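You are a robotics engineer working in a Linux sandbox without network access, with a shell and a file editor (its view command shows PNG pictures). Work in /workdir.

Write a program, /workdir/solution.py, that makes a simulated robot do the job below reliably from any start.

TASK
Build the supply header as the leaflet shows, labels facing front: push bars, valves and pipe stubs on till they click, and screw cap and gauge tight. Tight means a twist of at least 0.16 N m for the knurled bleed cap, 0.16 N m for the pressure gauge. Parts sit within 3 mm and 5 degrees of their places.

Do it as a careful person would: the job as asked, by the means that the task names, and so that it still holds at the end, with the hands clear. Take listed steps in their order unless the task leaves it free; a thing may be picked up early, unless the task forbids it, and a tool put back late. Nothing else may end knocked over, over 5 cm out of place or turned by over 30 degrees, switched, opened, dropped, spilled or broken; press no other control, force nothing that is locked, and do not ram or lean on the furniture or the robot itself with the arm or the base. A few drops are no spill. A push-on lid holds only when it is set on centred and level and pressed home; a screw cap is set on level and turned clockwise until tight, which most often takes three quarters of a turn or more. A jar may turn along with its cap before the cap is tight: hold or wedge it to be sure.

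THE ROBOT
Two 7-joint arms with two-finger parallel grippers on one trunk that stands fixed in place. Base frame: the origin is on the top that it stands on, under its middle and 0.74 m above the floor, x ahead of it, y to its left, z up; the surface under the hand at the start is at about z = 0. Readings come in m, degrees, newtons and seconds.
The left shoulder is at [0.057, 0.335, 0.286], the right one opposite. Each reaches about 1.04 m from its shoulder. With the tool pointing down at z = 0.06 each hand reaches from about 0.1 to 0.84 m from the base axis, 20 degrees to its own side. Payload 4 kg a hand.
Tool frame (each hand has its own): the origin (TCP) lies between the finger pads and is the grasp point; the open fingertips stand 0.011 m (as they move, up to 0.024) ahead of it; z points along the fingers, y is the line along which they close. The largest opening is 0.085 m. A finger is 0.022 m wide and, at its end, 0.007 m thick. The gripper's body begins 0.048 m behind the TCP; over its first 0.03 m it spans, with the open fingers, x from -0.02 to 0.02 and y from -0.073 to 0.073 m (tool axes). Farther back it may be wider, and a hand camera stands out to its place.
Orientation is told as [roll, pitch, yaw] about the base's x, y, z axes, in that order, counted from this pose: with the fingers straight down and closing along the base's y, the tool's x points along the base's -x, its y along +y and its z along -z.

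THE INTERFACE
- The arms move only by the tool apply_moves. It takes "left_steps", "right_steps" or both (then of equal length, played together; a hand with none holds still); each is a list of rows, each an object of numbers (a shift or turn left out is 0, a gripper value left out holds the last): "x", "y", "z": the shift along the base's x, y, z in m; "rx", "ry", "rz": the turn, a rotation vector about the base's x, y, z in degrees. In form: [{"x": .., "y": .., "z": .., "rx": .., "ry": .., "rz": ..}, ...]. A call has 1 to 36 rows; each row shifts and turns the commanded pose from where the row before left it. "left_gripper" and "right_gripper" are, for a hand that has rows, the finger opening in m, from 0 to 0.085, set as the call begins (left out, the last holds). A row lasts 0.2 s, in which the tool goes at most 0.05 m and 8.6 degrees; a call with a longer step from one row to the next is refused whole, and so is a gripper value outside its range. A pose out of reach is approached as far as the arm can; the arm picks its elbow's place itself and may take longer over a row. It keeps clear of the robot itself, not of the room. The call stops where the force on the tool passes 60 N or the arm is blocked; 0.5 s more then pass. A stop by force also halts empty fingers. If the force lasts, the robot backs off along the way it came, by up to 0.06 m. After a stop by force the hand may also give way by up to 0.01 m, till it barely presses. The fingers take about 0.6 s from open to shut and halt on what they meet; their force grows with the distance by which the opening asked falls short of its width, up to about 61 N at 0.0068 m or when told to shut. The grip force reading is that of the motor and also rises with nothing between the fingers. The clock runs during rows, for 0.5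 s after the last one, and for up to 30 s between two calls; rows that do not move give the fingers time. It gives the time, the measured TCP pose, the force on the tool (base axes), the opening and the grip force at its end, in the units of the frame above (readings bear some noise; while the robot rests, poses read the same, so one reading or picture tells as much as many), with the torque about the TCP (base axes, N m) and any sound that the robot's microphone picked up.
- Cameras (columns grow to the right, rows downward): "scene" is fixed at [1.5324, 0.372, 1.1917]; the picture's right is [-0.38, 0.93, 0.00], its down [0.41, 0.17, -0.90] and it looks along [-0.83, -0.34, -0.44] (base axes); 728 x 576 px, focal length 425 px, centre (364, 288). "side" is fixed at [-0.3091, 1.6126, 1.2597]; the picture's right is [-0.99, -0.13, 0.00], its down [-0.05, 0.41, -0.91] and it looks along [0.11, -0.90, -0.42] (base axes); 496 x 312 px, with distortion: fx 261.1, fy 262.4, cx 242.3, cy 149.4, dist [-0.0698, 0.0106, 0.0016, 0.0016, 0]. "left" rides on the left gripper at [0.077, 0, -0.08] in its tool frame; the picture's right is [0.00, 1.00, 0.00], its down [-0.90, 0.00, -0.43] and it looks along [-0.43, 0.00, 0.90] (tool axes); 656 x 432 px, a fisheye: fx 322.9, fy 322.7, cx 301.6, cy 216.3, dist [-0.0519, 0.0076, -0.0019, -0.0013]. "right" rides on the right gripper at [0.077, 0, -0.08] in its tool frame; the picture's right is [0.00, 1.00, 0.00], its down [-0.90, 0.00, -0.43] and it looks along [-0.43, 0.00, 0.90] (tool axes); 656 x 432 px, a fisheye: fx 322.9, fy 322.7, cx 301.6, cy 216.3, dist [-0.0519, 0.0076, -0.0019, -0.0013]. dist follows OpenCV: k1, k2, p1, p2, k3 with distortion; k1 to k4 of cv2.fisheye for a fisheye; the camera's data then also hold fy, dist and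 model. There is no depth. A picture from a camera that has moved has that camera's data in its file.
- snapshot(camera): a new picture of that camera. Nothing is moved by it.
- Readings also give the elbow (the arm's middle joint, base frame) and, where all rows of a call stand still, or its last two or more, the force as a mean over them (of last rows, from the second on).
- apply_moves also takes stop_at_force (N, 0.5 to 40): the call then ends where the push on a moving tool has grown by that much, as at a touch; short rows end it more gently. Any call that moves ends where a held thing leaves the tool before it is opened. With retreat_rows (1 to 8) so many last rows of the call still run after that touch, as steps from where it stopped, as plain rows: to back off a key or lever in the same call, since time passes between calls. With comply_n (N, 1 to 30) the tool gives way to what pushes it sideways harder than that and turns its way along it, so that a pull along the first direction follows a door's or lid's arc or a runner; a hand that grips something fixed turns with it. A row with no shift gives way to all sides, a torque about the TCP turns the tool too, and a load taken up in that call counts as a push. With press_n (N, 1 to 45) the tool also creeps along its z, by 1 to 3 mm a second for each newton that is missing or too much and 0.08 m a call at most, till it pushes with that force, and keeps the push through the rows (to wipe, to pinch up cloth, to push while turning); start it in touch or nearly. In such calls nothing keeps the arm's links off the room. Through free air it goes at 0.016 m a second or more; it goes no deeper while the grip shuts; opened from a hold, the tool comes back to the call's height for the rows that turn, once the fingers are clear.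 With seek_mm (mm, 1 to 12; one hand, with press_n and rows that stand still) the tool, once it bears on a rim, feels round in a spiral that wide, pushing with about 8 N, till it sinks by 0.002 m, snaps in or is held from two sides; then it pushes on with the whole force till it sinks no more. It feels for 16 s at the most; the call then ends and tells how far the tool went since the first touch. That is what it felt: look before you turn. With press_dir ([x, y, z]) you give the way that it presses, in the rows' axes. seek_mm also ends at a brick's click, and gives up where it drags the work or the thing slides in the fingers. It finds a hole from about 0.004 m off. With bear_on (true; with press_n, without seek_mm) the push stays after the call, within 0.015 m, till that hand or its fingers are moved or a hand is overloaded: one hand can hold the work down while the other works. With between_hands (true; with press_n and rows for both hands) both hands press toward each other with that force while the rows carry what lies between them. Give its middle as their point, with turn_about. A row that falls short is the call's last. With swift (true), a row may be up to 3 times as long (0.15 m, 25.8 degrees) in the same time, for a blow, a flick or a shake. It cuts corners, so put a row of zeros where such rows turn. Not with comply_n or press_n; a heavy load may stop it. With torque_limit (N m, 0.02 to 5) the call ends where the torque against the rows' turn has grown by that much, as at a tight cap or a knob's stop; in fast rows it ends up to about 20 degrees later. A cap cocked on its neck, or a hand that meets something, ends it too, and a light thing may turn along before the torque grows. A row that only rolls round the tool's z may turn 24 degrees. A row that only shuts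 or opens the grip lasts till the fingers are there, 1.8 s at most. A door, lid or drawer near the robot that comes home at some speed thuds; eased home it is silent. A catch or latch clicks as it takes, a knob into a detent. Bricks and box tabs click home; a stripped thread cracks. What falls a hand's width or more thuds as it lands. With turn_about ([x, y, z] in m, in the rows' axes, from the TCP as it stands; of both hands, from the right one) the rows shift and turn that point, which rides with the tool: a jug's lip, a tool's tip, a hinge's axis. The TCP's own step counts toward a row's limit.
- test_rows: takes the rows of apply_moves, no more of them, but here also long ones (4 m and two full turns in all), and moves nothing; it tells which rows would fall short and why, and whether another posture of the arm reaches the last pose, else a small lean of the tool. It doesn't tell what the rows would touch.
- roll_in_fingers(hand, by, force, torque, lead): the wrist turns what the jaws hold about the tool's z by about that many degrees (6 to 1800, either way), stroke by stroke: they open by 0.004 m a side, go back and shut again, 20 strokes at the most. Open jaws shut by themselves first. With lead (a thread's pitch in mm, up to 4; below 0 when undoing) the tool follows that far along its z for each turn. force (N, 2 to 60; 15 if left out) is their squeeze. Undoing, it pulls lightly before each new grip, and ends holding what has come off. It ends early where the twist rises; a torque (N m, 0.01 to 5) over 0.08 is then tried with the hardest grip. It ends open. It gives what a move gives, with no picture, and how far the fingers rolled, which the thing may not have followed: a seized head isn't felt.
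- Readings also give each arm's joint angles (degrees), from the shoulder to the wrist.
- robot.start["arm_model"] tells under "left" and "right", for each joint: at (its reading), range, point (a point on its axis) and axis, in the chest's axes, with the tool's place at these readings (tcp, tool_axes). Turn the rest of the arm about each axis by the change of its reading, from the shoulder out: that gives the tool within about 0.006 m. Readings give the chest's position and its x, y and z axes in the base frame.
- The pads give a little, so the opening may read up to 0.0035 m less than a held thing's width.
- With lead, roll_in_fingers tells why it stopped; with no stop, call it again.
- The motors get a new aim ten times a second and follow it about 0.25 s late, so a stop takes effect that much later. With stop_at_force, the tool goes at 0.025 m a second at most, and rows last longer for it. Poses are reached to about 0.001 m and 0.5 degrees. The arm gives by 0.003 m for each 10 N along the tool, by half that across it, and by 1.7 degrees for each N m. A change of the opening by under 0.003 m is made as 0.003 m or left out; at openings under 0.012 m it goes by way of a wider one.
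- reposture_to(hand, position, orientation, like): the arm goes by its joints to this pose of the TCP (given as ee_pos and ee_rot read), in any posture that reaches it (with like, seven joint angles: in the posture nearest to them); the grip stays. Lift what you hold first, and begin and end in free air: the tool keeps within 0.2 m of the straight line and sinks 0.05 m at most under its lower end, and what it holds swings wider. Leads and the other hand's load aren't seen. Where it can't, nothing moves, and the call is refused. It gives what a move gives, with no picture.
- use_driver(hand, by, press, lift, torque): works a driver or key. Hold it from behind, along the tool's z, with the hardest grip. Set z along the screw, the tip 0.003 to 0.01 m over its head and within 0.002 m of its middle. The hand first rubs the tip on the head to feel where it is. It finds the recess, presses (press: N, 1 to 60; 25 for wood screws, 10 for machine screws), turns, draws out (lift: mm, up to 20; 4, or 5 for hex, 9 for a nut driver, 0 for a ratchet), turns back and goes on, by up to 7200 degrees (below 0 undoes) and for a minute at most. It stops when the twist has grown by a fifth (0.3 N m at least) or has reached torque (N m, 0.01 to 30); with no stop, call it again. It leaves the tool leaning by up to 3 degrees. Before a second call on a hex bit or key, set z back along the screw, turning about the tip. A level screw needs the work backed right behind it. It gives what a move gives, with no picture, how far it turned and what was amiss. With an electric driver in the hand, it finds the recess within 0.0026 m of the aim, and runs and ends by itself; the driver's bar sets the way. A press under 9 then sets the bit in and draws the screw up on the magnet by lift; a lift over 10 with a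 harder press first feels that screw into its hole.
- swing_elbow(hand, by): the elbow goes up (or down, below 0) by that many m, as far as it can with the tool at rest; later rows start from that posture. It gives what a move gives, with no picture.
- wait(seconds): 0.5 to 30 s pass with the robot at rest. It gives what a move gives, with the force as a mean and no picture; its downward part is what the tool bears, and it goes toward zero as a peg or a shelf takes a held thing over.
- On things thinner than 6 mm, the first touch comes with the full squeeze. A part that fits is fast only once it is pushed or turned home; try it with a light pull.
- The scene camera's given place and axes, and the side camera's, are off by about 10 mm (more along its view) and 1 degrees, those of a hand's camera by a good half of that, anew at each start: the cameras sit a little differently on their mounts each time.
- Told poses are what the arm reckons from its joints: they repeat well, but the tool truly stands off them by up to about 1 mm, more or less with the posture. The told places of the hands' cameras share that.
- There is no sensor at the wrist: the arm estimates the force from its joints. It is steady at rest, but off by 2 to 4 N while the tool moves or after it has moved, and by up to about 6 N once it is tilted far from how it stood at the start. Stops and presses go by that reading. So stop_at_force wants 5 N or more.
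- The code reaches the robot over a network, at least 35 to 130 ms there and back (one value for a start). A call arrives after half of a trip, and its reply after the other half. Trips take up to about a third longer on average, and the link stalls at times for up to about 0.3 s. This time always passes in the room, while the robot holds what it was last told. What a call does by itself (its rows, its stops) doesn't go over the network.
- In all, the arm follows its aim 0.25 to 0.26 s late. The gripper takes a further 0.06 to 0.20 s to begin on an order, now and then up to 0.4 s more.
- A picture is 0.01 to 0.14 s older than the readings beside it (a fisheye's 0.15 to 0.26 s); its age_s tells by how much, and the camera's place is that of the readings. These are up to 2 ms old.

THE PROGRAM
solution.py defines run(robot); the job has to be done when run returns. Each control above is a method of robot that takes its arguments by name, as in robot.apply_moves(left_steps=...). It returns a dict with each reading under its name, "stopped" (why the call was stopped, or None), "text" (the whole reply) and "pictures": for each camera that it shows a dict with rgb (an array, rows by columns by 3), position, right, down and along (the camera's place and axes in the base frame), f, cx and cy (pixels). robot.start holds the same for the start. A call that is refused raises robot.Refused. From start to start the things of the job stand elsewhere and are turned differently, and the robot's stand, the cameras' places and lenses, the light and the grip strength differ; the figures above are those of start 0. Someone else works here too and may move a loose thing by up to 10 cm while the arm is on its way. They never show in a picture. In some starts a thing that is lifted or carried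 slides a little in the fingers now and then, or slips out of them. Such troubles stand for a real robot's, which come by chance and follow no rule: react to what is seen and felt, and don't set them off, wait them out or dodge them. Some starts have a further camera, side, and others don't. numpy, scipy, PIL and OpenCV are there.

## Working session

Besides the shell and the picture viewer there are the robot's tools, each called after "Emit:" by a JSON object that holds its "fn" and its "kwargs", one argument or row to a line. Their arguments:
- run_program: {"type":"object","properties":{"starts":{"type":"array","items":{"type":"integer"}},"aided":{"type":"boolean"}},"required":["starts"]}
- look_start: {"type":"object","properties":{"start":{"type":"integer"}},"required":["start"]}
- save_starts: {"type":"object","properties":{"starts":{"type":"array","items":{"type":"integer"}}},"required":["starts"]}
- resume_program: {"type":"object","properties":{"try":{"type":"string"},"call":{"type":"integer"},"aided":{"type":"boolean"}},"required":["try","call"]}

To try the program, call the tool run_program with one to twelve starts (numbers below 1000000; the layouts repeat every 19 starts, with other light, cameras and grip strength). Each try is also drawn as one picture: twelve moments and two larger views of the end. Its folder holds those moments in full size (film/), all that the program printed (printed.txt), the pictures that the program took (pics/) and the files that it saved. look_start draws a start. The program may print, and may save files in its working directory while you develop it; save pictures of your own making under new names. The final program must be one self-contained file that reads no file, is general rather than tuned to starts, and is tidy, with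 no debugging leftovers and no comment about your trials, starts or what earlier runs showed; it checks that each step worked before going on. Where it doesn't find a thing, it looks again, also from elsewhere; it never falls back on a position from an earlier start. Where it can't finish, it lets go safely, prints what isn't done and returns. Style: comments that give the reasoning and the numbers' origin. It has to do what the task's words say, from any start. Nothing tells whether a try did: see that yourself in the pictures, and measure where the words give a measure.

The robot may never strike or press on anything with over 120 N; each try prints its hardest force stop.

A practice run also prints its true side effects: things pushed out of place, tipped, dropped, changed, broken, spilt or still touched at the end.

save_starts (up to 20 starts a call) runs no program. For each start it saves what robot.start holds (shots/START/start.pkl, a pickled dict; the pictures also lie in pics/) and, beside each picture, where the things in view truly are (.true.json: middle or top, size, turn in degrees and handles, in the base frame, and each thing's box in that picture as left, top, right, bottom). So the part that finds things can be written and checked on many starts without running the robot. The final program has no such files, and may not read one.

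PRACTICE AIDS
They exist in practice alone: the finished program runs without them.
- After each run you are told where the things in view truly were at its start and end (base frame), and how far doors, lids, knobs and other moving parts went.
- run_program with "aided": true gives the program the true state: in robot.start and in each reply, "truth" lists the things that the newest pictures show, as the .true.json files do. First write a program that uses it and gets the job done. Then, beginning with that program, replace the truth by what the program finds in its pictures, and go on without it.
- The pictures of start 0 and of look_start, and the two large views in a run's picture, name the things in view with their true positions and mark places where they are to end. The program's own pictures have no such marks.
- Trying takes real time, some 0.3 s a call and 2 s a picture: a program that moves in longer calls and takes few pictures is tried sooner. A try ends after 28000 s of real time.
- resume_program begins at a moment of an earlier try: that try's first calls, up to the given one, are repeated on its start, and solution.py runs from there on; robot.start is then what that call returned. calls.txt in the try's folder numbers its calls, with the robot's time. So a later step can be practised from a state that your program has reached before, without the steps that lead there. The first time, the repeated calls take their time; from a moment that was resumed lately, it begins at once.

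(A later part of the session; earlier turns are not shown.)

```bash
cd /workdir; sed -n 420,830p solution.py
```

```text
        self.radius = np.linalg.norm(self.corners - self.middle, axis=1).max()

    def skin(self):
        """Points all over it, closer together on its smaller pieces."""
        skin = []
        for solid in self.solids:
            halves = (solid.corners[:, None] + solid.corners).reshape(-1, 3) / 2
            points = np.vstack([solid.corners, solid.points, halves])
            cells = np.round(points / min(solid.radius / 5, 0.02))
            skin.append(points[np.unique(cells, axis=0, return_index=True)[1]])
        return np.vstack(skin)


class Thing:
    """A shape at a pose in the base frame."""

    def __init__(self, shape, pose):
        self.shape, self.pose = shape, pose

    @property
    def middle(self):
        return carry(self.pose, self.shape.middle)

    @property
    def corners(self):
        return carry(self.pose, self.shape.corners)

    def overlaps(self, other):
        """Seen from above, they share over a third of the smaller one's outline."""
        outlines = [cv2.convexHull(np.float32(thing.corners[:, :2] / MM)) for thing in (self, other)]
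        return cv2.intersectConvexConvex(*outlines)[0] > min(map(cv2.contourArea, outlines)) / 3


class Group(Thing):
    """Things that are fixed to each other, as one thing whose frame starts as the base's."""

    def __init__(self, things):
        solids = [solid.moved(thing.pose) for thing in things for solid in thing.shape.solids]
        super().__init__(Shape(solids), np.eye(4))


def cast(things, origin, rays):
    """The depth of what each ray meets first, and its colour; the table lies behind everything."""
    depth, colour = np.full(len(rays), np.inf), np.full(len(rays), GREY)
    for thing in things:
        near = np.flatnonzero(passing(origin, rays, thing.middle, thing.shape.radius))
        if len(near):
            start, local = carry(inverse(thing.pose), origin), rays[near] @ thing.pose[:3, :3]
            for solid in thing.shape.solids:
                met = solid.depth(start, local)
                first = met < depth[near]
                depth[near[first]], colour[near[first]] = met[first], solid.colour
    return depth, colour


# Every frame is chosen so that in the finished header its axes are the board's: labels and handles
# face -x, which is the front, and the nipples are at the -y end.
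ROWS = {RED: 42, BLUE: -42}         # x of the hot and the cold clips on the board
SPIGOTS, NIPPLE = (85, 28, -29), -83    # y on a bar
BOARD_TOP, CLIP_FLOOR, CAP_HEIGHT = 18, 24, 17.6


def board_shape():
    solids = [block((-80, 80), (-145, 145), (0, BOARD_TOP), WOOD)]
    for (colour, x), end in itertools.product(ROWS.items(), (1, -1)):
        solids.append(block((x - 18.4, x + 18.4), (90, 119) if end > 0 else (-124, -95), (18, CLIP_FLOOR), colour))
        tab = ((13.3, 24), (18.4, 24), (18.4, 44), (16.3, 44), (13.3, 40))
        solids += [Solid([(x + side * out, end * y, z) for out, z in tab for y in (99, 115)], colour)
                   for side in (1, -1)]
        wall = ((118.5, 24), (124, 24), (124, 35.6), (121, 35.6), (118.5, 32))
        solids.append(Solid([(x + out, end * y, z) for y, z in wall for out in (-12, 12)], colour))
    return Shape(solids)


def bar_shape(colour):
    section = ((13, 0), (13, 21.5), (8.8, 26))
    solids = [Solid([(side * x, y, z) for x, z in section for side in (1, -1) for y in (-118, 118)], BRASS),
              block((-13.2, -12.5), (-90, 90), (6, 18.7), colour),
              lathe([(26, 18), (32, 18)], BRASS, NIPPLE), lathe([(32, 9.8), (41.7, 9.8)], BRASS, NIPPLE)]
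    solids += [block((-7.5, 7.5), (y - 13, y + 13), (25.5, 26.2), colour) for y in (56.5, -0.5)]
    for y in SPIGOTS:
        solids += [lathe([(26, 20.7), (30.4, 20.7)], BRASS, y), lathe([(30.4, 15.2), (50, 15.2)], COPPER, y),
                   lathe([(49.5, 12.5), (50.1, 12.5)], BLACK, y)]
    return Shape(solids)


def valve_shape(colour):
    return Shape([lathe([(0, 25), (1, 27), (20, 27), (21.5, 23)], BRASS), lathe([(21.5, 23), (32.5, 23)], BRASS),
                  lathe([(32.5, 23), (34, 27), (49.5, 27), (51, 24)], BRASS), lathe([(51, 23), (54, 23)], colour),
                  block((-17, -10), (-3, 3), (24, 30), BRASS), block((-22, -17), (-4.8, 4.8), (11.7, 42.3), colour)])


def stub_shape(colour):
    return Shape([lathe([(0, 15), (62.3, 15)], colour), lathe([(62.3, 16.8), (69, 16.8), (70.8, 14)], BLACK)])


def cap_shape():
    return Shape([lathe([(0, 28), (16.5, 28), (CAP_HEIGHT, 26)], BRASS)])


def gauge_shape():
    return Shape([lathe([(0, 27), (18, 27)], BRASS), lathe([(18, 41.8), (34, 41.8), (34.8, 40.2)], BLACK),
                  lathe([(34.3, 38.6), (34.9, 38.6)], WHITE)])


def fingertip(opening):
    """How far the fingertips stand ahead of the TCP: they swing on links 57 mm long."""
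    return (np.sqrt(57 ** 2 - (opening / MM / 2 - 5.5) ** 2) - 32.5) * MM


@functools.cache
def hand_shape(opening):
    """Gripper, camera and wrist in the tool's frame, for an opening in whole mm."""
    inner, tip = opening / 2, fingertip(opening * MM) / MM
    finger = [(11, inner, tip), (11, inner + 7.5, tip), (11, inner + 13, tip - 7), (11, inner + 13, tip - 38),
              (11, inner, tip - 38)]
    links = [(13, inner, tip - 38), (14, inner + 31, tip - 42), (17, 63 + opening / 15, -60 - opening / 4),
             (19, 45, -88), (19, 3, -72)]
    solids = [Solid([(face * x, side * y, z) for x, y, z in piece for face in (1, -1)], BLACK)
              for piece in (finger, links) for side in (1, -1)]
    palm = ((20, -47), (42, -80), (38, -100))
    solids.append(Solid([(x, side * y, z) for x in (-16, 16) for side in (1, -1) for y, z in palm], BLACK))
    wrist = [lathe([(-100, 78), (-310, 80)], BLACK), block((-56, -30), (-19, 19), (-119, -81), BLACK)]
    camera = [block((63, 100), (-20, 20), (-116, -80), BLACK), block((38, 85), (-30, 30), (-166, -100), BLACK)]
    return Shape(solids + wrist + camera)


class Kind:
    """A sort of part: its shape, the colours that mark it, and the ways in which it can rest."""

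    def __init__(self, name, shape, marks, rests, yaws, is_round=False):
        self.name, self.shape, self.marks, self.yaws, self.round = name, shape, marks, yaws, is_round
        self.colours = sorted({solid.colour for solid in shape.solids})
        # Each rest is its pose on a level top, with the middle over the origin.
        self.rests = []
        for rest in rests:
            middle, lowest = carry(rest, shape.middle), carry(rest, shape.corners)[:, 2].min()
            self.rests.append(shift(-middle[0], -middle[1], rest[2, 3] - lowest) @ rest)


class Part(Thing):
    def __init__(self, kind, pose):
        super().__init__(kind.shape, pose)
        self.kind = kind
        self.measured = True    # not so once it has been set down


STANDING, LYING, HEADFIRST = np.eye(4), turn("x", 90), turn("x", 180)
BOARD = Kind("board", board_shape(), (RED, BLUE), [STANDING], range(0, 360, 6))
RACK = Kind("rack", Shape([block((-47, 47), (-72, 72), (0, 24), WOOD)]), (), [STANDING], range(0, 180, 6))
BASES = (BOARD, RACK)
CAP = Kind("bleed cap", cap_shape(), (), [STANDING, LYING, HEADFIRST], range(0, 180, 20), is_round=True)
GAUGE = Kind("gauge", gauge_shape(), (WHITE,), [STANDING, LYING, HEADFIRST], range(0, 360, 20), is_round=True)
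BAR, VALVE, STUB = {}, {}, {}
for hue, word in ((RED, "red"), (BLUE, "blue")):
    BAR[hue] = Kind(word + " bar", bar_shape(hue), (COPPER, hue), [STANDING, turn("y", 90), turn("y", -90)],
                    range(0, 360, 4))
    # A lying valve mostly rolls till its handle touches the top, 22 degrees below level; it can also
    # lie on the handle, or stop on the way.
    VALVE[hue] = Kind(word + " valve", valve_shape(hue), (hue,),
                      [STANDING, *(LYING @ turn("z", roll) for roll in (22, 158, 90, -34, -90, -146)), HEADFIRST],
                      range(0, 360, 12))
    # The rack's holes are 19 mm deep.
    STUB[hue] = Kind(word + " stub", stub_shape(hue), (hue,), [STANDING, shift(0, 0, -19 * MM), LYING],
                     range(0, 360, 10), is_round=True)


# ----------------------------------------------------------------------------------------------
# Pictures, and fitting shapes to their edges
# ----------------------------------------------------------------------------------------------

# How each material shows in the three features of hues(), as a mixture fitted to sample pixels of it:
# weight, mean and spread. Most have several entries, for their lit, shaded and shiny sides.
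COLOURS = [
    (GREY, 2.34, (0.0, 0.0, 0.06), (0.02, 0.02, 0.11)),
    (GREY, 0.66, (0.01, -0.02, -0.44), (0.02, 0.02, 0.16)),
    (WOOD, 0.59, (0.11, -0.2, 0.32), (0.04, 0.02, 0.1)),
    (WOOD, 0.59, (0.19, -0.28, 0.03), (0.02, 0.03, 0.19)),
    (WOOD, 0.32, (0.24, -0.34, -0.31), (0.02, 0.03, 0.29)),
    (BRASS, 0.42, (0.26, -0.68, -0.47), (0.02, 0.05, 0.24)),
    (BRASS, 0.29, (0.21, -0.52, -0.6), (0.03, 0.09, 0.27)),
    (BRASS, 0.24, (0.32, -0.78, -0.68), (0.03, 0.07, 0.21)),
    (BRASS, 0.06, (0.04, -0.21, 0.4), (0.04, 0.17, 0.12)),
    (COPPER, 0.26, (0.63, -0.54, -0.83), (0.06, 0.09, 0.15)),
    (COPPER, 0.04, (0.43, -0.37, -0.11), (0.08, 0.06, 0.21)),
    (RED, 0.35, (1.09, -0.13, -1.03), (0.16, 0.05, 0.4)),
    (RED, 0.34, (0.84, -0.31, -0.83), (0.17, 0.06, 0.2)),
    (RED, 0.31, (0.82, -0.06, -0.42), (0.14, 0.03, 0.2)),
    (BLUE, 0.38, (-0.19, 0.39, -0.41), (0.05, 0.05, 0.32)),
    (BLUE, 0.33, (-0.39, 0.56, -0.84), (0.1, 0.09, 0.45)),
    (BLUE, 0.28, (0.04, 0.17, -0.75), (0.08, 0.1, 0.21)),
    (BLACK, 0.41, (0.04, -0.01, -0.42), (0.02, 0.02, 0.32)),
    (BLACK, 0.29, (0.07, -0.03, -1.14), (0.03, 0.03, 0.16)),
    (WHITE, 0.3, (0.03, -0.04, 0.41), (0.03, 0.02, 0.15)),
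]


def hues(rgb, grey):
    """Log ratios red : green and blue : green, and log brightness, with the table as neutral."""
    red, green, blue = np.moveaxis(np.log(rgb / grey + 0.06), -1, 0)
    return np.stack([red - green, blue - green, (red + green + blue) / 3], axis=-1)


class View:
    """One picture of a hand's fisheye camera."""

    def __init__(self, picture, arm):
        self.arm = arm
        self.image = cv2.GaussianBlur(picture["rgb"].astype(np.float32), (0, 0), 0.6)
        axes = np.transpose([picture["right"], picture["down"], picture["along"]])
        self.told = shift(picture["position"])
        self.told[:3, :3] = Rotation.from_matrix(axes).as_matrix()
        self.focal = np.array([picture["f"], picture.get("fy", picture["f"])])
        self.centre = np.array([picture["cx"], picture["cy"]])
        self.lens = np.r_[np.asarray(picture["dist"])[::-1], 1.0]
        self.hand = [Thing(hand_shape(round(arm.opening / MM)), arm.pose)]
        self.place()

    def place(self):
        """Takes over the latest estimate of how the camera sits on the hand."""
        self.pose = self.told @ stepped(np.eye(4), self.arm.mount)
        self.clear = ~self.covered(self.hand, 3)

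    def pixels(self, points):
        local = carry(inverse(self.pose), points)
        aside = np.hypot(local[..., 0], local[..., 1]) + 1e-12
        off_axis = np.arctan2(aside, local[..., 2])
        scale = off_axis * np.polyval(self.lens, np.minimum(off_axis, 1.2) ** 2) / aside
        return local[..., :2] * scale[..., None] * self.focal + self.centre

    def shows(self, pixels):
        """Inside the frame and inside the lens's circle, which darkens from about 1.03 focal lengths."""
        size = np.array(self.image.shape[1::-1])
        return (((pixels > 2) & (pixels < size - 3)).all(axis=-1)
                & (np.linalg.norm((pixels - self.centre) / self.focal, axis=-1) < 1.0))

    def covered(self, things, grow):
        """The pixels that these things cover, with a border of so many pixels."""
        mask = np.zeros(self.image.shape[:2], np.uint8)
        for thing in things:
            for solid in thing.shape.solids:
                points = carry(thing.pose, solid.points)
                ahead = (points - self.pose[:3, 3]) @ self.pose[:3, 2] > 0.02
                if ahead.any():
                    cv2.fillConvexPoly(mask, cv2.convexHull(np.int32(self.pixels(points[ahead]) + 0.5)), 1)
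        return cv2.dilate(mask, np.ones((2 * grow + 1,) * 2, np.uint8)) > 0

    def find(self, points):
        """Row and column of the points that are neither out of the picture nor behind the hand."""
        pixels = self.pixels(points)
        seen = self.shows(pixels)
        columns, rows = np.int32(pixels[seen] + 0.5).T
        clear = self.clear[rows, columns]
        seen[seen] = clear
        return seen, (rows[clear], columns[clear])

    def colours(self, rgb):
        """How likely these pixel values are of each colour."""
        features = hues(rgb, self.arm.grey).astype(np.float32)
        odds = np.zeros(rgb.shape[:-1] + (8,), np.float32)
        for colour, weight, mean, spread in COLOURS:
            distance = (((features - np.float32(mean)) / np.float32(spread)) ** 2).sum(axis=-1)
            odds[..., colour] += weight / np.prod(spread) * (1 + distance / 6) ** -4.5
        odds[rgb.min(axis=-1) > 235] = np.eye(8)[WHITE]     # overexposed, so the ratios mean nothing
        return odds / odds.sum(axis=-1, keepdims=True)

    def outline(self, thing, others):
        """Where the thing should show an edge between two colours.

        Gives the points, the shift in space that moves each one outward by a pixel, the colours
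        inside and outside, and the solids that they belong to.
        """
        eye = self.pose[:3, 3]
        local_eye = carry(inverse(thing.pose), eye)
        found = []
        for index, solid in enumerate(thing.shape.solids):
            sight = solid.points - local_eye
            facing = np.einsum("nfk,nk->nf", solid.faces, sight)
            rim = facing[:, 0] * facing[:, 1] < 0
            out = np.cross(sight[rim], solid.along[rim])
            out *= np.sign(np.einsum("nfk,nk->n", solid.faces[rim], out))[:, None]
            # An edge that points at the camera is too short in the picture to be found.
            clear = np.linalg.norm(out, axis=1) > 0.15 * np.linalg.norm(sight[rim], axis=1)
            found.append(np.c_[solid.points[rim], out, np.full((rim.sum(), 2), (solid.colour, index))][clear])
        found = np.vstack(found)
        points = carry(thing.pose, found[:, :3])
        seen = self.shows(self.pixels(points))
        found, points = found[seen], points[seen]
        distance = np.linalg.norm(points - eye, axis=1, keepdims=True)
        out = found[:, 3:6] @ thing.pose[:3, :3].T
        out *= distance / self.focal[0] / np.linalg.norm(out, axis=1, keepdims=True)
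        rays = np.vstack([points + k * out - eye for k in (-0.3, -1.6, 0.3, 1.6)])
        rays /= np.linalg.norm(rays, axis=1, keepdims=True)
        depth, colour = (values.reshape(4, -1) for values in cast([thing] + others + self.hand, eye, rays))
        keep = ((colour[:2] == found[:, 6]).all(axis=0) & (colour[2] == colour[3]) & (colour[2] != colour[0])
                & (depth[0] > distance[:, 0] - 4 * MM) & (depth[3] > distance[:, 0] - 8 * MM))
        return points[keep], out[keep], colour[0, keep], colour[3, keep], found[keep, 7].astype(int)

    def edges(self, thing, others, reach):
        """Looks for the outline within so many pixels: points, outward steps, offsets and strengths."""
        points, out, inner, outer, _ = self.outline(thing, others)
        if not len(points):
            return points, out, np.zeros(0), np.zeros(0)
        steps = np.arange(-2 * int(reach) - 6, 2 * int(reach) + 7) / 2
        start = self.pixels(points)
        lines = (start[:, None] + steps[:, None] * (self.pixels(points + out) - start)[:, None]).astype(np.float32)
        rgb = cv2.remap(self.image, lines[..., 0], lines[..., 1], cv2.INTER_LINEAR)
        odds, each = self.colours(rgb), np.arange(len(points))
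        # The right colours 1 to 3 pixels to either side tell an edge from shadows and highlights ...
        side = ndimage.uniform_filter1d(odds[each, :, inner] - odds[each, :, outer], 5, axis=1)
        contrast = np.clip(side[:, 2:-10] - side[:, 10:-2], 0, None) / 2
        # ... and the steepest change of the pixel values tells where exactly it lies.
        slope = np.linalg.norm(rgb[:, 2:] - rgb[:, :-2], axis=2)[:, 4:-4]
        peak = (slope[:, 1:-1] >= slope[:, :-2]) & (slope[:, 1:-1] > slope[:, 2:])
        strength = contrast * peak * slope[:, 1:-1] / (slope[:, 1:-1] + 8)
        best = np.argmax(strength / (1 + (steps[6:-6] / reach) ** 2), axis=1)
        before, at, after = (slope[each, best + k] for k in range(3))
        fine = np.clip((after - before) / (2 * (2 * at - before - after) + 1e-6), -0.5, 0.5)
        return points, out, steps[6 + best] + fine / 2, strength[each, best]


def solve_step(rows, offsets, weights, slack, drift, scale):
    """The change of the unknowns that meets the edges best, by reweighted least squares.

    An edge counts less from scale pixels off. The unknowns, which have changed by drift so far,
    are held near their first values with the standard deviations in slack.
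    """
    step = np.zeros(len(slack))
    for _ in range(6):
        # Neighbouring edge points err alike, so each is taken as no better than one pixel.
        weighted = rows.T * weights / (1 + ((offsets - rows @ step) / scale) ** 2)
        step = np.linalg.solve(weighted @ rows + np.diag(slack ** -2.0), weighted @ offsets - drift / slack ** 2)
    return step


def fit(thing, others, views, slack, reaches=(8, 4, 2), frame=None):
    """Moves a thing onto its edges in the pictures, and tells which share of them it then meets.

    The slack (three in mm, three in degrees) is how far it may be off, in the axes and about the
    origin of the frame; left out, these are the base's axes at the thing's middle.
    """
    slack = np.r_[np.multiply(slack[:3], MM), np.radians(slack[3:])] + 1e-6
    frame = shift(thing.middle) if frame is None else frame
    first, drift = thing.pose, np.zeros(6)
    for reach in reaches:
        edges = [view.edges(thing, others, reach) for view in views]
        points, out, offsets, strengths = map(np.concatenate, zip(*edges))
        across = out / (out ** 2).sum(axis=1, keepdims=True) @ frame[:3, :3]
        rows = np.c_[across, np.cross(carry(inverse(frame), points) - drift[:3], across)]
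        step = solve_step(rows, offsets, strengths, slack, drift, reach / 3)
        drift += step
        thing.pose = frame @ stepped(np.eye(4), drift) @ inverse(frame) @ first
    return np.sum((strengths > 0.12) & (np.abs(offsets - rows @ step) < 1.2)) / (len(points) + 10)


def calibrate(things, views, reaches):
    """Fits the cameras' mounts together with the places and yaws of things that rest on the table."""
    arms = list(dict.fromkeys(view.arm for view in views))
    slack = np.r_[np.tile(np.r_[[5 * MM] * 3, [np.radians(0.6)] * 3], len(arms)),
                  np.tile([10 * MM, 10 * MM, np.radians(5)], len(things))]
    for reach in reaches:
        blocks = []
        for view, (index, thing) in itertools.product(views, enumerate(things)):
            points, out, offsets, strengths = view.edges(thing, [t for t in things if t is not thing], reach)
            across = out / (out ** 2).sum(axis=1, keepdims=True)
            rows = np.zeros((len(points), len(slack)))
            column, own = 6 * arms.index(view.arm), across @ view.told[:3, :3]
            rows[:, column:column + 6] = -np.c_[own, np.cross((points - view.pose[:3, 3]) @ view.told[:3, :3], own)]
            column = 6 * len(arms) + 3 * index
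            rows[:, column:column + 3] = np.c_[across[:, :2], np.cross(points - thing.middle, across)[:, 2]]
            blocks.append((rows, offsets, strengths))
        drift = np.r_[np.ravel([arm.mount for arm in arms]), np.zeros(3 * len(things))]
        step = solve_step(*map(np.concatenate, zip(*blocks)), slack, drift, reach / 3)
        for arm, change in zip(arms, step.reshape(-1, 3)[:2 * len(arms)].reshape(-1, 6)):
            arm.mount = arm.mount + change
        for view in views:
            view.place()
        for thing, (x, y, yaw) in zip(things, step[6 * len(arms):].reshape(-1, 3)):
            thing.pose = shift(thing.middle + [x, y, 0]) @ spin(yaw * UP) @ shift(-thing.middle) @ thing.pose


# ----------------------------------------------------------------------------------------------
# Finding things in a set of pictures
# ----------------------------------------------------------------------------------------------

TALLEST = 0.28      # the leaflet's height
UNSEEN = 0.15       # anything else that no camera sees past; the neighbours' kits are 0.11 m high at most


def lattice(low, high, step):
    return np.stack(np.meshgrid(*(np.arange(a, b, step) for a, b in zip(low, high)), indexing="ij"), axis=-1)


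def balance(views):
    """Learns how each camera shows the grey table, which fills most of the space before the robot."""
    ground = lattice((0.1, -0.3, 0), (0.46, 0.8, MM), 0.01).reshape(-1, 3)
    for arm in {view.arm for view in views}:
        rgb = np.vstack([view.image[view.find(ground)[1]] for view in views if view.arm is arm])
        tint = hues(rgb, np.median(rgb, axis=0))[:, :2]
        plain = np.linalg.norm(tint - np.median(tint, axis=0), axis=1) < 0.08
        arm.grey = np.percentile(rgb[plain], 60, axis=0)     # above the median, because of the shadows


@functools.cache
def template(kind, rest):
    """What a cloud holds round a thing that rests in this way.

    Gives a few points well inside it and then, for all its colours together and for each mark,
    points with the share of twelve eyes above it that would see these colours along their rays.
    """
```

```bash
cd /workdir; cat src/p6_plan.py
```

```text
# ----------------------------------------------------------------------------------------------
# Grasps, and the way from where a part rests to its seat
# ----------------------------------------------------------------------------------------------

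HOVER = 0.08    # this far above a grasp the fingertips clear the tallest part, and the camera sees it well
LIFT = 0.03     # a part is then out of the rack's holes or the clips
# Costs only rank the choices: about 1 is an easy move, 3 a tight or awkward one.
DETOUR = 6      # setting a part down on the way, which is worth it to avoid a tight squeeze at both ends
FIT, SET_DOWN, TIP_UP, TURN, SHOVE, SWEEP = range(6)


class Grasp:
    """A way to hold a part. It is firm if the part can be pushed or screwed home in it.

    The fingers close level across the frame's z axis and reach depth mm beyond the pivot; the hand is
    tilted about the line along which they close.
    """

    def __init__(self, kind, pivot, depth, azimuth, tilt, firm=False, frame=STANDING, cost=0.0):
        tips = (frame @ shift(np.multiply(pivot, MM)) @ turn("z", azimuth) @ turn("y", tilt) @ HAND_DOWN
                @ shift(0, 0, depth * MM))
        points = carry(inverse(tips), np.vstack([solid.points for solid in kind.shape.solids]))
        # What lies between the pads (22 x 38 mm) decides the width, a valve's handle too.
        between_pads = ((np.abs(points[:, 0]) < 12 * MM) & (points[:, 2] < 0.5 * MM) & (points[:, 2] > -38 * MM)
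                        & (np.abs(points[:, 1]) < 42.5 * MM))
        low, high = points[between_pads, 1].min(), points[between_pads, 1].max()
        self.width, self.opening = high - low, high - low + 12 * MM
        self.pose = tips @ shift(0, (low + high) / 2, -fingertip(self.width))
        self.firm = firm and abs(low + high) < MM
        # The hand as it comes down, and the fingertips once more, as they stand farther out when shut.
        hand, shut = (hand_shape(round(opening / MM)) for opening in (self.opening, self.width))
        self.skin = np.vstack([hand.skin, shut.skin[shut.skin[:, 2] > fingertip(self.opening)]])
        points = carry(inverse(self.pose), kind.shape.skin)
        self.clear = not any((points @ solid.planes[:, :3].T + solid.planes[:, 3] < MM).all(axis=1).any()
                             for solid in hand.solids)
        # A valve's turn is measured best with its handle on the camera's side.
        self.cost = cost + (kind in VALVE.values() and self.firm and self.pose[0, 0] > 0)


def deepest(height, lean):
    """How far leaning fingers may reach beyond a point at this height, and stay 2.5 mm off the top."""
    return (height - 2.5 - 11 * abs(np.sin(np.radians(lean)))) / np.cos(np.radians(lean))


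def sides(kind):
    """The azimuths from which a lying part is taken: a valve has its handle under a pad, or between them."""
    return (0,) if kind.round else (0, 68, 112, 180, 248, 292)


@functools.cache
def grasps(kind):
    """All the grasps in which a part of this kind can be carried."""
    found = []
    if kind in BAR.values():
        # Between the two middle spigots, which is at its centre of mass: as it stands, and on either side.
        for azimuth, tilt in itertools.product((90, 270), (0, 15, -15, 30, -30)):
            found.append(Grasp(kind, (0, 0, 16), deepest(15, tilt), azimuth, tilt, firm=True))
            found += [Grasp(kind, (0, 0, 3), deepest(15, tilt), azimuth, tilt,
                            frame=shift(0, 0, 13 * MM) @ turn("y", side)) for side in (90, -90)]
        return [grasp for grasp in found if grasp.clear]
    # From above. A valve is taken by both collars if there is room, since it then can't cock in the
    # fingers; beside the gauge there may be room for no more than the fingertips. Turned by over
    # 20 degrees, a pad would catch its handle.
    if kind in VALVE.values():
        pivot, depths, tilts, azimuths = 42, (25, 21, 9, 4), range(-30, 31, 15), (0, 17, -17, 180, 197, 163)
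    elif kind in STUB.values():
        pivot, depths, tilts, azimuths = 56, (19,), range(-30, 31, 10), (0,)
    else:
        pivot, depths, tilts, azimuths = (9, (7,), (0,), (0,)) if kind is CAP else (26, (11,), (0,), (0,))
    for depth, azimuth, tilt in itertools.product(depths, azimuths, tilts):
        found.append(Grasp(kind, (0, 0, pivot), depth, azimuth, tilt, firm=True, cost=(depths[0] - depth) ** 2 / 120))
    # From the side or aslant, as it can be held while it lies, with the hand either way round.
    length, radius = kind.shape.corners[:, 2].max() / MM, kind.shape.corners[:, 1].max() / MM
    for azimuth, tilt, flip in itertools.product(sides(kind), range(30, 136, 15), (0, 1)):
        pivot = length / 2 + min(8.5, length / 2.5) * np.cos(np.radians(tilt))
        found.append(Grasp(kind, (0, 0, pivot), deepest(radius, 90 - tilt), azimuth + 180 * flip, tilt * (-1) ** flip))
    # Upside down, by its foot.
    found += [Grasp(kind, (0, 0, 7), 6, 0, tilt) for tilt in (165, 180, 195) if kind not in STUB.values()]
    # To get it away from something that it stands or lies against: by its tip, also off the pads' middle;
    # from the side near one end; or across both ends.
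    for aside, (pivot, tilt) in itertools.product((0, 6, -6), ((length - 9, 0), (9, 180))):
        found.append(Grasp(kind, (aside, 0, pivot), 5, 0, tilt, cost=3 + abs(aside) / 6))
    for azimuth, tilt, flip, pivot in itertools.product(sides(kind), (60, 90, 120), (0, 1), (9, length - 9)):
        if length > 50:
            found.append(Grasp(kind, (0, 0, pivot), deepest(radius, 90 - tilt), azimuth + 180 * flip,
                               tilt * (-1) ** flip, cost=4))
    for azimuth, flip, aside in itertools.product(sides(kind), (0, 180), (0, 0.9, -0.9)):
        found.append(Grasp(kind, (0, aside * radius, 0), deepest(radius, 15), 90 + flip, 0, cost=3 * abs(aside),
                           frame=shift(0, 0, length / 2 * MM) @ turn("z", azimuth) @ turn("y", 90)))
    return [grasp for grasp in found if grasp.clear]


def crowding(relief, points):
    """What it costs to have these points of the hand there: the nearer to other things, the more."""
    if relief.gap(points, 2) < 0.5 * MM:
        return np.inf
    return sum(cost for margin, cost in ((6, 3), (12, 1), (24, 0.5)) if relief.gap(points, margin) < 0.5 * MM)


def effort(arm, tool):
    """What it costs an arm to come down to this pose.

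    An arm is stiffest in the middle of its reach. Its wrist is at its ends with the hand turned
    straight away from its shoulder, and within about 0.13 m of the other shoulder the arms would meet.
    """
    if not (arm.reaches(tool) and arm.reaches(raised(tool, HOVER))):
        return np.inf
    wrist = arm.wrist_at(tool)
    outward = abs(wrapped(heading(-tool[:3, 0]) - arm.azimuth(wrist)))
    apart = min(np.linalg.norm((point - arm.shoulder * [1, -1, 1])[:2]) for point in (wrist, tool[:3, 3]))
    return (np.interp(arm.stretch(tool), (0.25, 0.265, 0.3, 0.6, 0.72), (4, 0.9, 0.2, 0.2, 1.4))
            + np.interp(outward, (0, 25, 180), (3, 0.4, 0)) + np.interp(apart, (0.11, 0.2), (9, 0)))


def handiest(choices, bench):
    """The arm and the pose that are easiest, out of pairs of a cost and a pose of the tool."""
    cost, arm, tool = min(((cost + effort(arm, tool) + arm.parked, arm, tool)
                           for (cost, tool), arm in itertools.product(choices, bench.arms)), key=lambda entry: entry[0])
    if cost == np.inf:
        raise Trouble(f"neither arm gets to {tool[:3, 3].round(3)}")
    return arm, tool


def squared(kind, pose):
    """A bar that has come to rest rolled is turned onto its nearest face as the pads close on it."""
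    if kind not in BAR.values():
        return pose
    axis, roll = shift(0, 0, 13 * MM), heading(pose[2, [2, 0]])
    return pose @ axis @ turn("y", (roll + 45) % 90 - 45) @ inverse(axis)


class Place:
    """A pose of a part, with the cost and the tool's pose for holding it there by each arm and grasp."""

    def __init__(self, kind, pose, arms, relief, is_seat=False):
        self.pose, self.is_seat = pose, is_seat
        self.costs, self.tools = np.full((len(arms), len(grasps(kind))), np.inf), {}
        pose = squared(kind, pose)
        if kind not in BAR.values() and abs(pose[2, 2]) < 0.8:
            # However a lying part is rolled, it is taken as from the nearest of its sides.
            pose = pose @ turn("z", min((wrapped(heading(pose[2]) - side) for side in sides(kind)), key=abs))
        spins = [pose @ turn("z", spun) for spun in (range(0, 360, 15) if kind.round else (0,))]
        for (g, grasp), spun in itertools.product(enumerate(grasps(kind)), spins):
            tool = spun @ grasp.pose
            # The fingers close level, so that they come down on either side of the part.
            if abs(tool[2, 1]) > 0.1 or tool[2, 2] > -0.45 or (is_seat and not grasp.firm):
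                continue
            efforts = [effort(arm, tool) for arm in arms]
            if min(efforts) == np.inf:
                continue
            room, lean = crowding(relief, carry(tool, grasp.skin)), (angle(tool[:3, 2], -UP) / 30) ** 2
            # At a seat the neighbours are known to 1 mm and fixed, but an upright hand pushes straightest.
            cost = 0.4 * room + 2 * lean if is_seat else room + lean
            for a in np.flatnonzero(np.add(efforts, cost) < self.costs[:, g]):
                self.costs[a, g], self.tools[a, g] = efforts[a] + cost, tool


def free_places(kind, bench, relief, counts):
    """So many poses for each of a kind's rests (by its index), on the table or the board, with room all round."""
    y = bench.board.middle[1]
    spots = lattice((0.13, y - 0.34, 0), (0.46, y + 0.35, MM), 0.02).reshape(-1, 3)
    spots[:, 2] = relief.under(spots)
    spots = spots[(spots[:, 2] < (BOARD_TOP + 1) * MM) & (relief.under(spots, 24) < spots[:, 2] + 9 * MM)]
    places = []
    for index, count in counts.items():
        rest, fitting = kind.rests[index], []
        skin = carry(rest, kind.shape.skin[::3])
        for choice in np.random.default_rng(0).permutation(len(spots) * 12)[:3000]:
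            if len(fitting) == count:
                break
            pose = shift(spots[choice // 12]) @ turn("z", 30 * (choice % 12))
            points, top = carry(pose, skin), pose[2, 3]
            if (np.abs(relief.under(points) - top).max() < MM and relief.under(points, 12).max() < top + 5 * MM
                    and points[:, 2].min() > top - MM):
                fitting.append(pose @ rest)
        for pose in fitting:
            places.append(Place(kind, pose, bench.arms, relief))
            places[-1].costs += sum(relief.gap(carry(raised(pose, 0.014), kind.shape.skin), margin) < 0
                                    for margin in (20, 36))
    return places


def resting_places(part, bench, relief):
    """Places to set a part down: standing, lying and, if that is how it is now, upside down."""
    kind = part.kind
    counts = ({0: 60, 2: 30} if kind in STUB.values() else {0: 60, 1: 30} if kind.round else
              {0: 150 if kind in VALVE.values() else 100, 1: 40, 2: 40})
    if part.pose[2, 2] < -0.9:
        counts[-1] = 30
    return free_places(kind, bench, relief, counts)


def safe_height(arm, start, end, relief, load=np.zeros((0, 3))):
    """No higher than it takes to pass 20 mm over all that is within 36 mm of the way.

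    A load gets 15 mm more, as it can slide down by almost the pads' length and still be held.
    """
    points = np.vstack([hand_shape(85).skin, load])
    path = [start] + arm.arc(start, end, False) + arm.arc(start, end, True)
    return max(pose[2, 3] - relief.gap(carry(pose, points), 36) for pose in path) + (23 if len(load) else 8) * MM


class Move:
    """One arm takes a part in one grasp, and brings it through these poses of the tool to the goal."""

    def __init__(self, how, cost, part, arm, grasp, tools, goal):
        self.how, self.cost, self.part, self.arm, self.grasp = how, cost, part, arm, grasp
        self.tools, self.origin, self.goal, self.path = tools, part.pose, goal, None

    def possible(self, bench):
        """Looks for a path that the arm can go in one posture, as changing it would swing the load high and fast."""
        arm, (start, end), paths = self.arm, self.tools[:2], [self.tools]
        if self.how in (FIT, SET_DOWN, SWEEP):
            load = carry(inverse(start) @ self.origin, self.part.shape.skin)
            height = safe_height(arm, raised(start, LIFT), raised(end, LIFT), bench.relief(but=self.part), load)
            ends = [arm.aloft(raised(tool, LIFT), height) for tool in (start, end)]
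            paths = [[start, ends[0]] + arm.arc(*ends, long_way) + self.tools[1:] for long_way in (False, True)]
        for self.path in paths:
            if arm.postures([raised(start, HOVER)] + self.path, 7):
                return True
            self.cost += 1      # turning the long way round
        return False


def cheapest(moves, bench):
    """The best of the moves that the arms can make, or None."""
    best = None
    for move in sorted(moves, key=lambda move: move.cost)[:80]:
        bound = best.cost if best else np.inf
        if move.cost < bound and move.possible(bench) and move.cost < bound:
            best = move
    return best


def carries(part, here, places, onward, bench):
    """For each arm and grasp, the best of the moves to these places, from which going on costs onward."""
    # Of two places the nearer is better.
    moves, onward = [], np.add(onward, [2 * np.linalg.norm((place.pose - part.pose)[:2, 3]) * (not place.is_seat)
                                        for place in places])
    for (a, arm), (g, grasp) in itertools.product(enumerate(bench.arms), enumerate(grasps(part.kind))):
        costs = onward + [place.costs[a, g] for place in places] + here.costs[a, g]
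        for p in np.argsort(costs)[:3]:
            if costs[p] < np.inf:
                # Changing arms takes some ten seconds.
                moves.append(Move(FIT if places[p].is_seat else SET_DOWN, costs[p] + grasp.cost + 0.3 * arm.parked,
                                  part, arm, grasp, [here.tools[a, g], places[p].tools[a, g]], places[p].pose))
    return moves


def ways_to_seat(part, seat, bench, via_table):
    """The first moves of ways to the seat, which may lead over up to three places on the table."""
    kind, relief = part.kind, bench.relief(but=part)
    places = [Place(kind, seat, bench.arms, relief, is_seat=True)]
    if via_table:
        places += resting_places(part, bench, relief)
    costs = np.array([place.costs + [grasp.cost for grasp in grasps(kind)] for place in places])
    onward = np.r_[0, np.full(len(places) - 1, np.inf)]
    for _ in range(3):
        arrival = (costs + onward[:, None, None]).min(axis=0)
        onward[1:] = (costs[1:] + arrival).min(axis=(1, 2), initial=np.inf) + DETOUR
    return carries(part, Place(kind, part.pose, bench.arms, relief), places, onward, bench)


@functools.cache
def spigot_grasps(kind, tilt):
    # 43 mm up and 4 mm deep, leaning fingertips stay clear of both the spigot's collar and the table.
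    return [Grasp(kind, (0, y, 43), 4, azimuth, tilt * side)
            for y in SPIGOTS[1:] for azimuth, side in ((0, 1), (180, -1))]


def tippings(part, pose, bench, relief):
    """Moves that roll a bar, lying at this pose, upright over its lower edge.

    Only a spigot can be held all the way, and in that grip the bar's 4 N would swing it round, so the
    edge stays 1.5 mm over the table. From 49 degrees on, the bar falls upright by itself; 65 are the
    least that leave a reserve. Drawing the edge along by up to the bar's width saves room.
    """
    side, moves = np.sign(pose[2, 0]), []
    edge = shift(-13 * side * MM, 0, 0)

    def rolled(degrees, drawn):
        return shift(drawn * pose[:3, 2]) @ pose @ edge @ turn("y", side * degrees) @ inverse(edge)

    for roll, drawn in itertools.product((90, 77, 65), (0, 13 * MM, 26 * MM)):
        way = [pose] + [raised(rolled(share * roll, share * drawn), 1.5 * MM) for share in np.linspace(0, 1, 21)[1:]]
        goal = rolled(90, drawn)
        swept = np.vstack([carry(raised(there, MM), part.shape.skin) for there in (way[10], way[-1], goal)])
        cost = crowding(relief, swept) + (90 - roll) / 15 + drawn / 0.02
        for lean in {roll - 45, roll // 2, 45} if cost < np.inf else ():
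            for grasp, arm in itertools.product(spigot_grasps(part.kind, side * (90 - lean)), bench.arms):
                tools = [there @ grasp.pose for there in way]
                total = cost + max(effort(arm, tool) for tool in tools[::10])
                if total < np.inf:
                    total += crowding(relief, np.vstack([carry(tool, grasp.skin) for tool in tools[::10]]))
                    moves.append(Move(TIP_UP, total, part, arm, grasp, tools, goal))
    return moves


def ways_upright(part, bench, via_table):
    """For a bar on its side: tip it up where it lies, or first carry it to where there is more room."""
    relief = bench.relief(but=part)
    moves = tippings(part, part.pose, bench, relief) if abs(part.pose[2, 0]) > 0.998 else []
    if via_table:
        places = free_places(part.kind, bench, relief, {1: 40, 2: 40})
        onward = [min((move.cost for move in tippings(part, place.pose, bench, relief)), default=np.inf) + DETOUR
                  for place in places]
        moves += carries(part, Place(part.kind, part.pose, bench.arms, relief), places, onward, bench)
    return moves


def shoves(part, bench):
    """Moves in which shut fingertips push a part that can't be taken to where it has more room."""
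    relief, with_part, hand, moves = bench.relief(but=part), bench.relief(), hand_shape(0).skin, []
    skin = carry(part.pose, part.shape.skin)
    # Drawn in a little, or it could not slide along what it touches.
    core, floor = skin + 0.2 * (part.middle - skin) * [1, 1, 0], skin[:, 2].min()
    lengthwise = min(part.pose[:3, 1], part.pose[:3, 2], key=lambda axis: abs(axis[2]))
    for direction in range(0, 360, 15):
        along, ends = turn("z", direction)[:3, 0], []
        for length in np.arange(0.01, 0.15, 0.01):
            if relief.gap(core + length * along, 0) < -3 * MM:
                break
            tight = sum(relief.under(skin + length * along, margin).max() > floor + 0.015 for margin in (6, 12, 24, 36))
            taking = Place(part.kind, shift(length * along) @ part.pose, bench.arms, relief).costs.min()
            ends.append((min(taking, 2 * DETOUR) + tight + length / 0.04, length))
        # A push along the part or square to it keeps it from turning off the fingertips.
        askew = abs(np.sin(np.radians(2 * (direction - heading(lengthwise)))))
        # Just over the top that it lies on, half way up, or just over the board's edge.
        for height, yaw, pitch in itertools.product((3, 9, 21), range(0, 360, 90), (0, 20, -20)) if ends[2:] else ():
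            cost, length = min(ends[2:])
            tips = tool_pose([*part.middle[:2], floor + (height + abs(pitch) / 5) * MM], direction + yaw, pitch)
            inside = tips @ shift(0, 0, -fingertip(0))
            # The fingers come down at the first spot behind the part that is free by 4 mm.
            behind = (shift(-back * along) @ inside for back in np.arange(0, part.shape.radius + 0.03, 2 * MM))
            start = next((tool for tool in behind if with_part.gap(carry(tool, hand), 4) > 0), None)
            if start is None or tips[2, 3] > skin[:, 2].max() - 6 * MM:
                continue
            tools = [shift(share * (length + 4 * MM) * along) @ start for share in np.linspace(0, 1, 8)]
            cost += 2 * askew + height / 10 + abs(pitch) / 20
            cost += crowding(relief, np.vstack([carry(tool, hand) for tool in tools]))
            moves += [Move(SHOVE, cost + max(effort(arm, start), effort(arm, tools[-1])), part, arm, None, tools, None)
                      for arm in bench.arms]
    return moves


def sweeps(part, bench):
    """Moves that push a part out of the aisle between the bars, with a loose stub, held by its tip, as a rod.

    Once stubs stand in the header, the wrist is too wide for the fingers themselves to get down there.
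    """
    board, kind, relief, moves = bench.board.pose, STUB[BLUE], bench.relief(but=part), []
    skin, middle = carry(inverse(board) @ part.pose, part.shape.skin), carry(inverse(board), part.middle)
    if abs(middle[0]) > ROWS[RED] * MM or abs(middle[1]) > BOARD_END * MM:
        return moves
    rods = [(rod, Place(kind, rod.pose, bench.arms, bench.relief(but=rod))) for rod in bench.loose
            if rod.kind is kind and rod is not part]
    by_tip = [(g, grasp) for g, grasp in enumerate(grasps(kind)) if not grasp.firm and grasp.pose[2, 2] < -0.99]
    # The rod may lean a little across the aisle, or more along it, where the wrist is else out of an arm's range.
    leans = ((0, 0), (0, 4), (20, 0), (-20, 0))
    for end, x, yaw, (along, across) in itertools.product((1, -1), np.arange(-14, 15, 2) * MM, (0, 180), leans):
        # From well behind the part till the rod is past the board's end, with its foot 3 mm over the board.
        ys = end * np.linspace((end * skin[:, 1]).min() - 22 * MM, (BOARD_END + 10) * MM, 31)
        attitude, z = turn("x", along) @ turn("y", across) @ turn("z", yaw), (BOARD_TOP + 3 + abs(along) / 8) * MM
        way = [board @ shift(x, y, z) @ attitude for y in ys]
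        # It takes room beyond the board, and a push at the part's middle keeps it from turning off the rod.
        landing = carry(board, skin + [0, ys[-1] - ys[0], 8 * MM])
        cost = crowding(relief, landing) + abs(ys[-1] - ys[0]) / 0.05 + abs(x - middle[0]) / 0.002 + abs(along) / 10
        for g, grasp in by_tip if cost < np.inf else ():
            points = np.vstack([carry(grasp.pose, grasp.skin), kind.shape.skin])
            total = cost + grasp.cost + crowding(relief, np.vstack([carry(pose, points) for pose in way]))
            tools = [pose @ grasp.pose for pose in way[::5]]
            for a, arm in enumerate(bench.arms) if total < np.inf else ():
                strain = max(effort(arm, tool) for tool in tools)
                moves += [Move(SWEEP, total + strain + here.costs[a, g], rod, arm, grasp, [here.tools[a, g]] + tools,
                               way[0]) for rod, here in rods if (a, g) in here.tools]
    return moves


def turnings(valve, yaw, bench):
    """Moves that turn a seated valve, which is off by this yaw, back by up to 45 degrees.

    With their tips 3 mm above the handle, the fingers hold the upper collar from any side, even past a stub.
    """
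    relief, moves, yaws = bench.relief(but=valve), [], np.linspace(yaw, yaw - np.clip(yaw, -45, 45), 3)
    for azimuth, tilt in itertools.product(range(0, 360, 15), (0, 10, -10)):
        grasp = Grasp(valve.kind, (0, 0, 45), 0, azimuth, tilt)
        tools = [valve.pose @ turn("z", turned) @ grasp.pose for turned in yaws]
        cost = abs(tilt) / 5 + crowding(relief, np.vstack([carry(tool, grasp.skin) for tool in tools]))
        # A pad that closes right over the handle tends to pull the valve square to itself.
        cost += 2 * DETOUR * (abs(azimuth % 180 - 90) < 40)
        moves += [Move(TURN, cost + effort(arm, tools[0]) + arm.parked, valve, arm, grasp, tools, None)
                  for arm in bench.arms if grasp.clear]
    return moves


def on_seat(part, seat):
    return np.linalg.norm((part.pose - seat)[:2, 3]) < 5 * MM and part.pose[2, 2] > 0.9


def choose_move(kind, seat, bench):
    """The first move for whichever loose part of this kind gets to the seat most easily."""
    parts = [part for part in bench.loose if part.kind is kind]
    if not parts:
        raise Trouble(f"no {kind.name} is to be seen")
    # One that is on the board goes first, before the header grows round it.
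    parts = [part for part in parts if part.overlaps(bench.board)] or parts
    for via_table in (False, True):
        moves = []
        for part in parts:
            if kind in BAR.values() and squared(kind, part.pose)[2, 2] < 0.5:
                moves += ways_upright(part, bench, via_table)
            else:
                moves += ways_to_seat(part, seat, bench, via_table)
        best = cheapest(moves, bench)
        if best and (via_table or best.cost < 2 * DETOUR):
            return best
    # Shoving is of no use if it is the seat that no hand gets at.
    parts = [part for part in parts if not on_seat(part, seat)
             and Place(kind, seat, bench.arms, bench.relief(but=part), is_seat=True).costs.min() < np.inf]
    best = cheapest([move for part in parts for move in shoves(part, bench) + sweeps(part, bench)], bench)
    if best is None:
        raise Trouble(f"no {kind.name} can be got to its seat")
    return best
```

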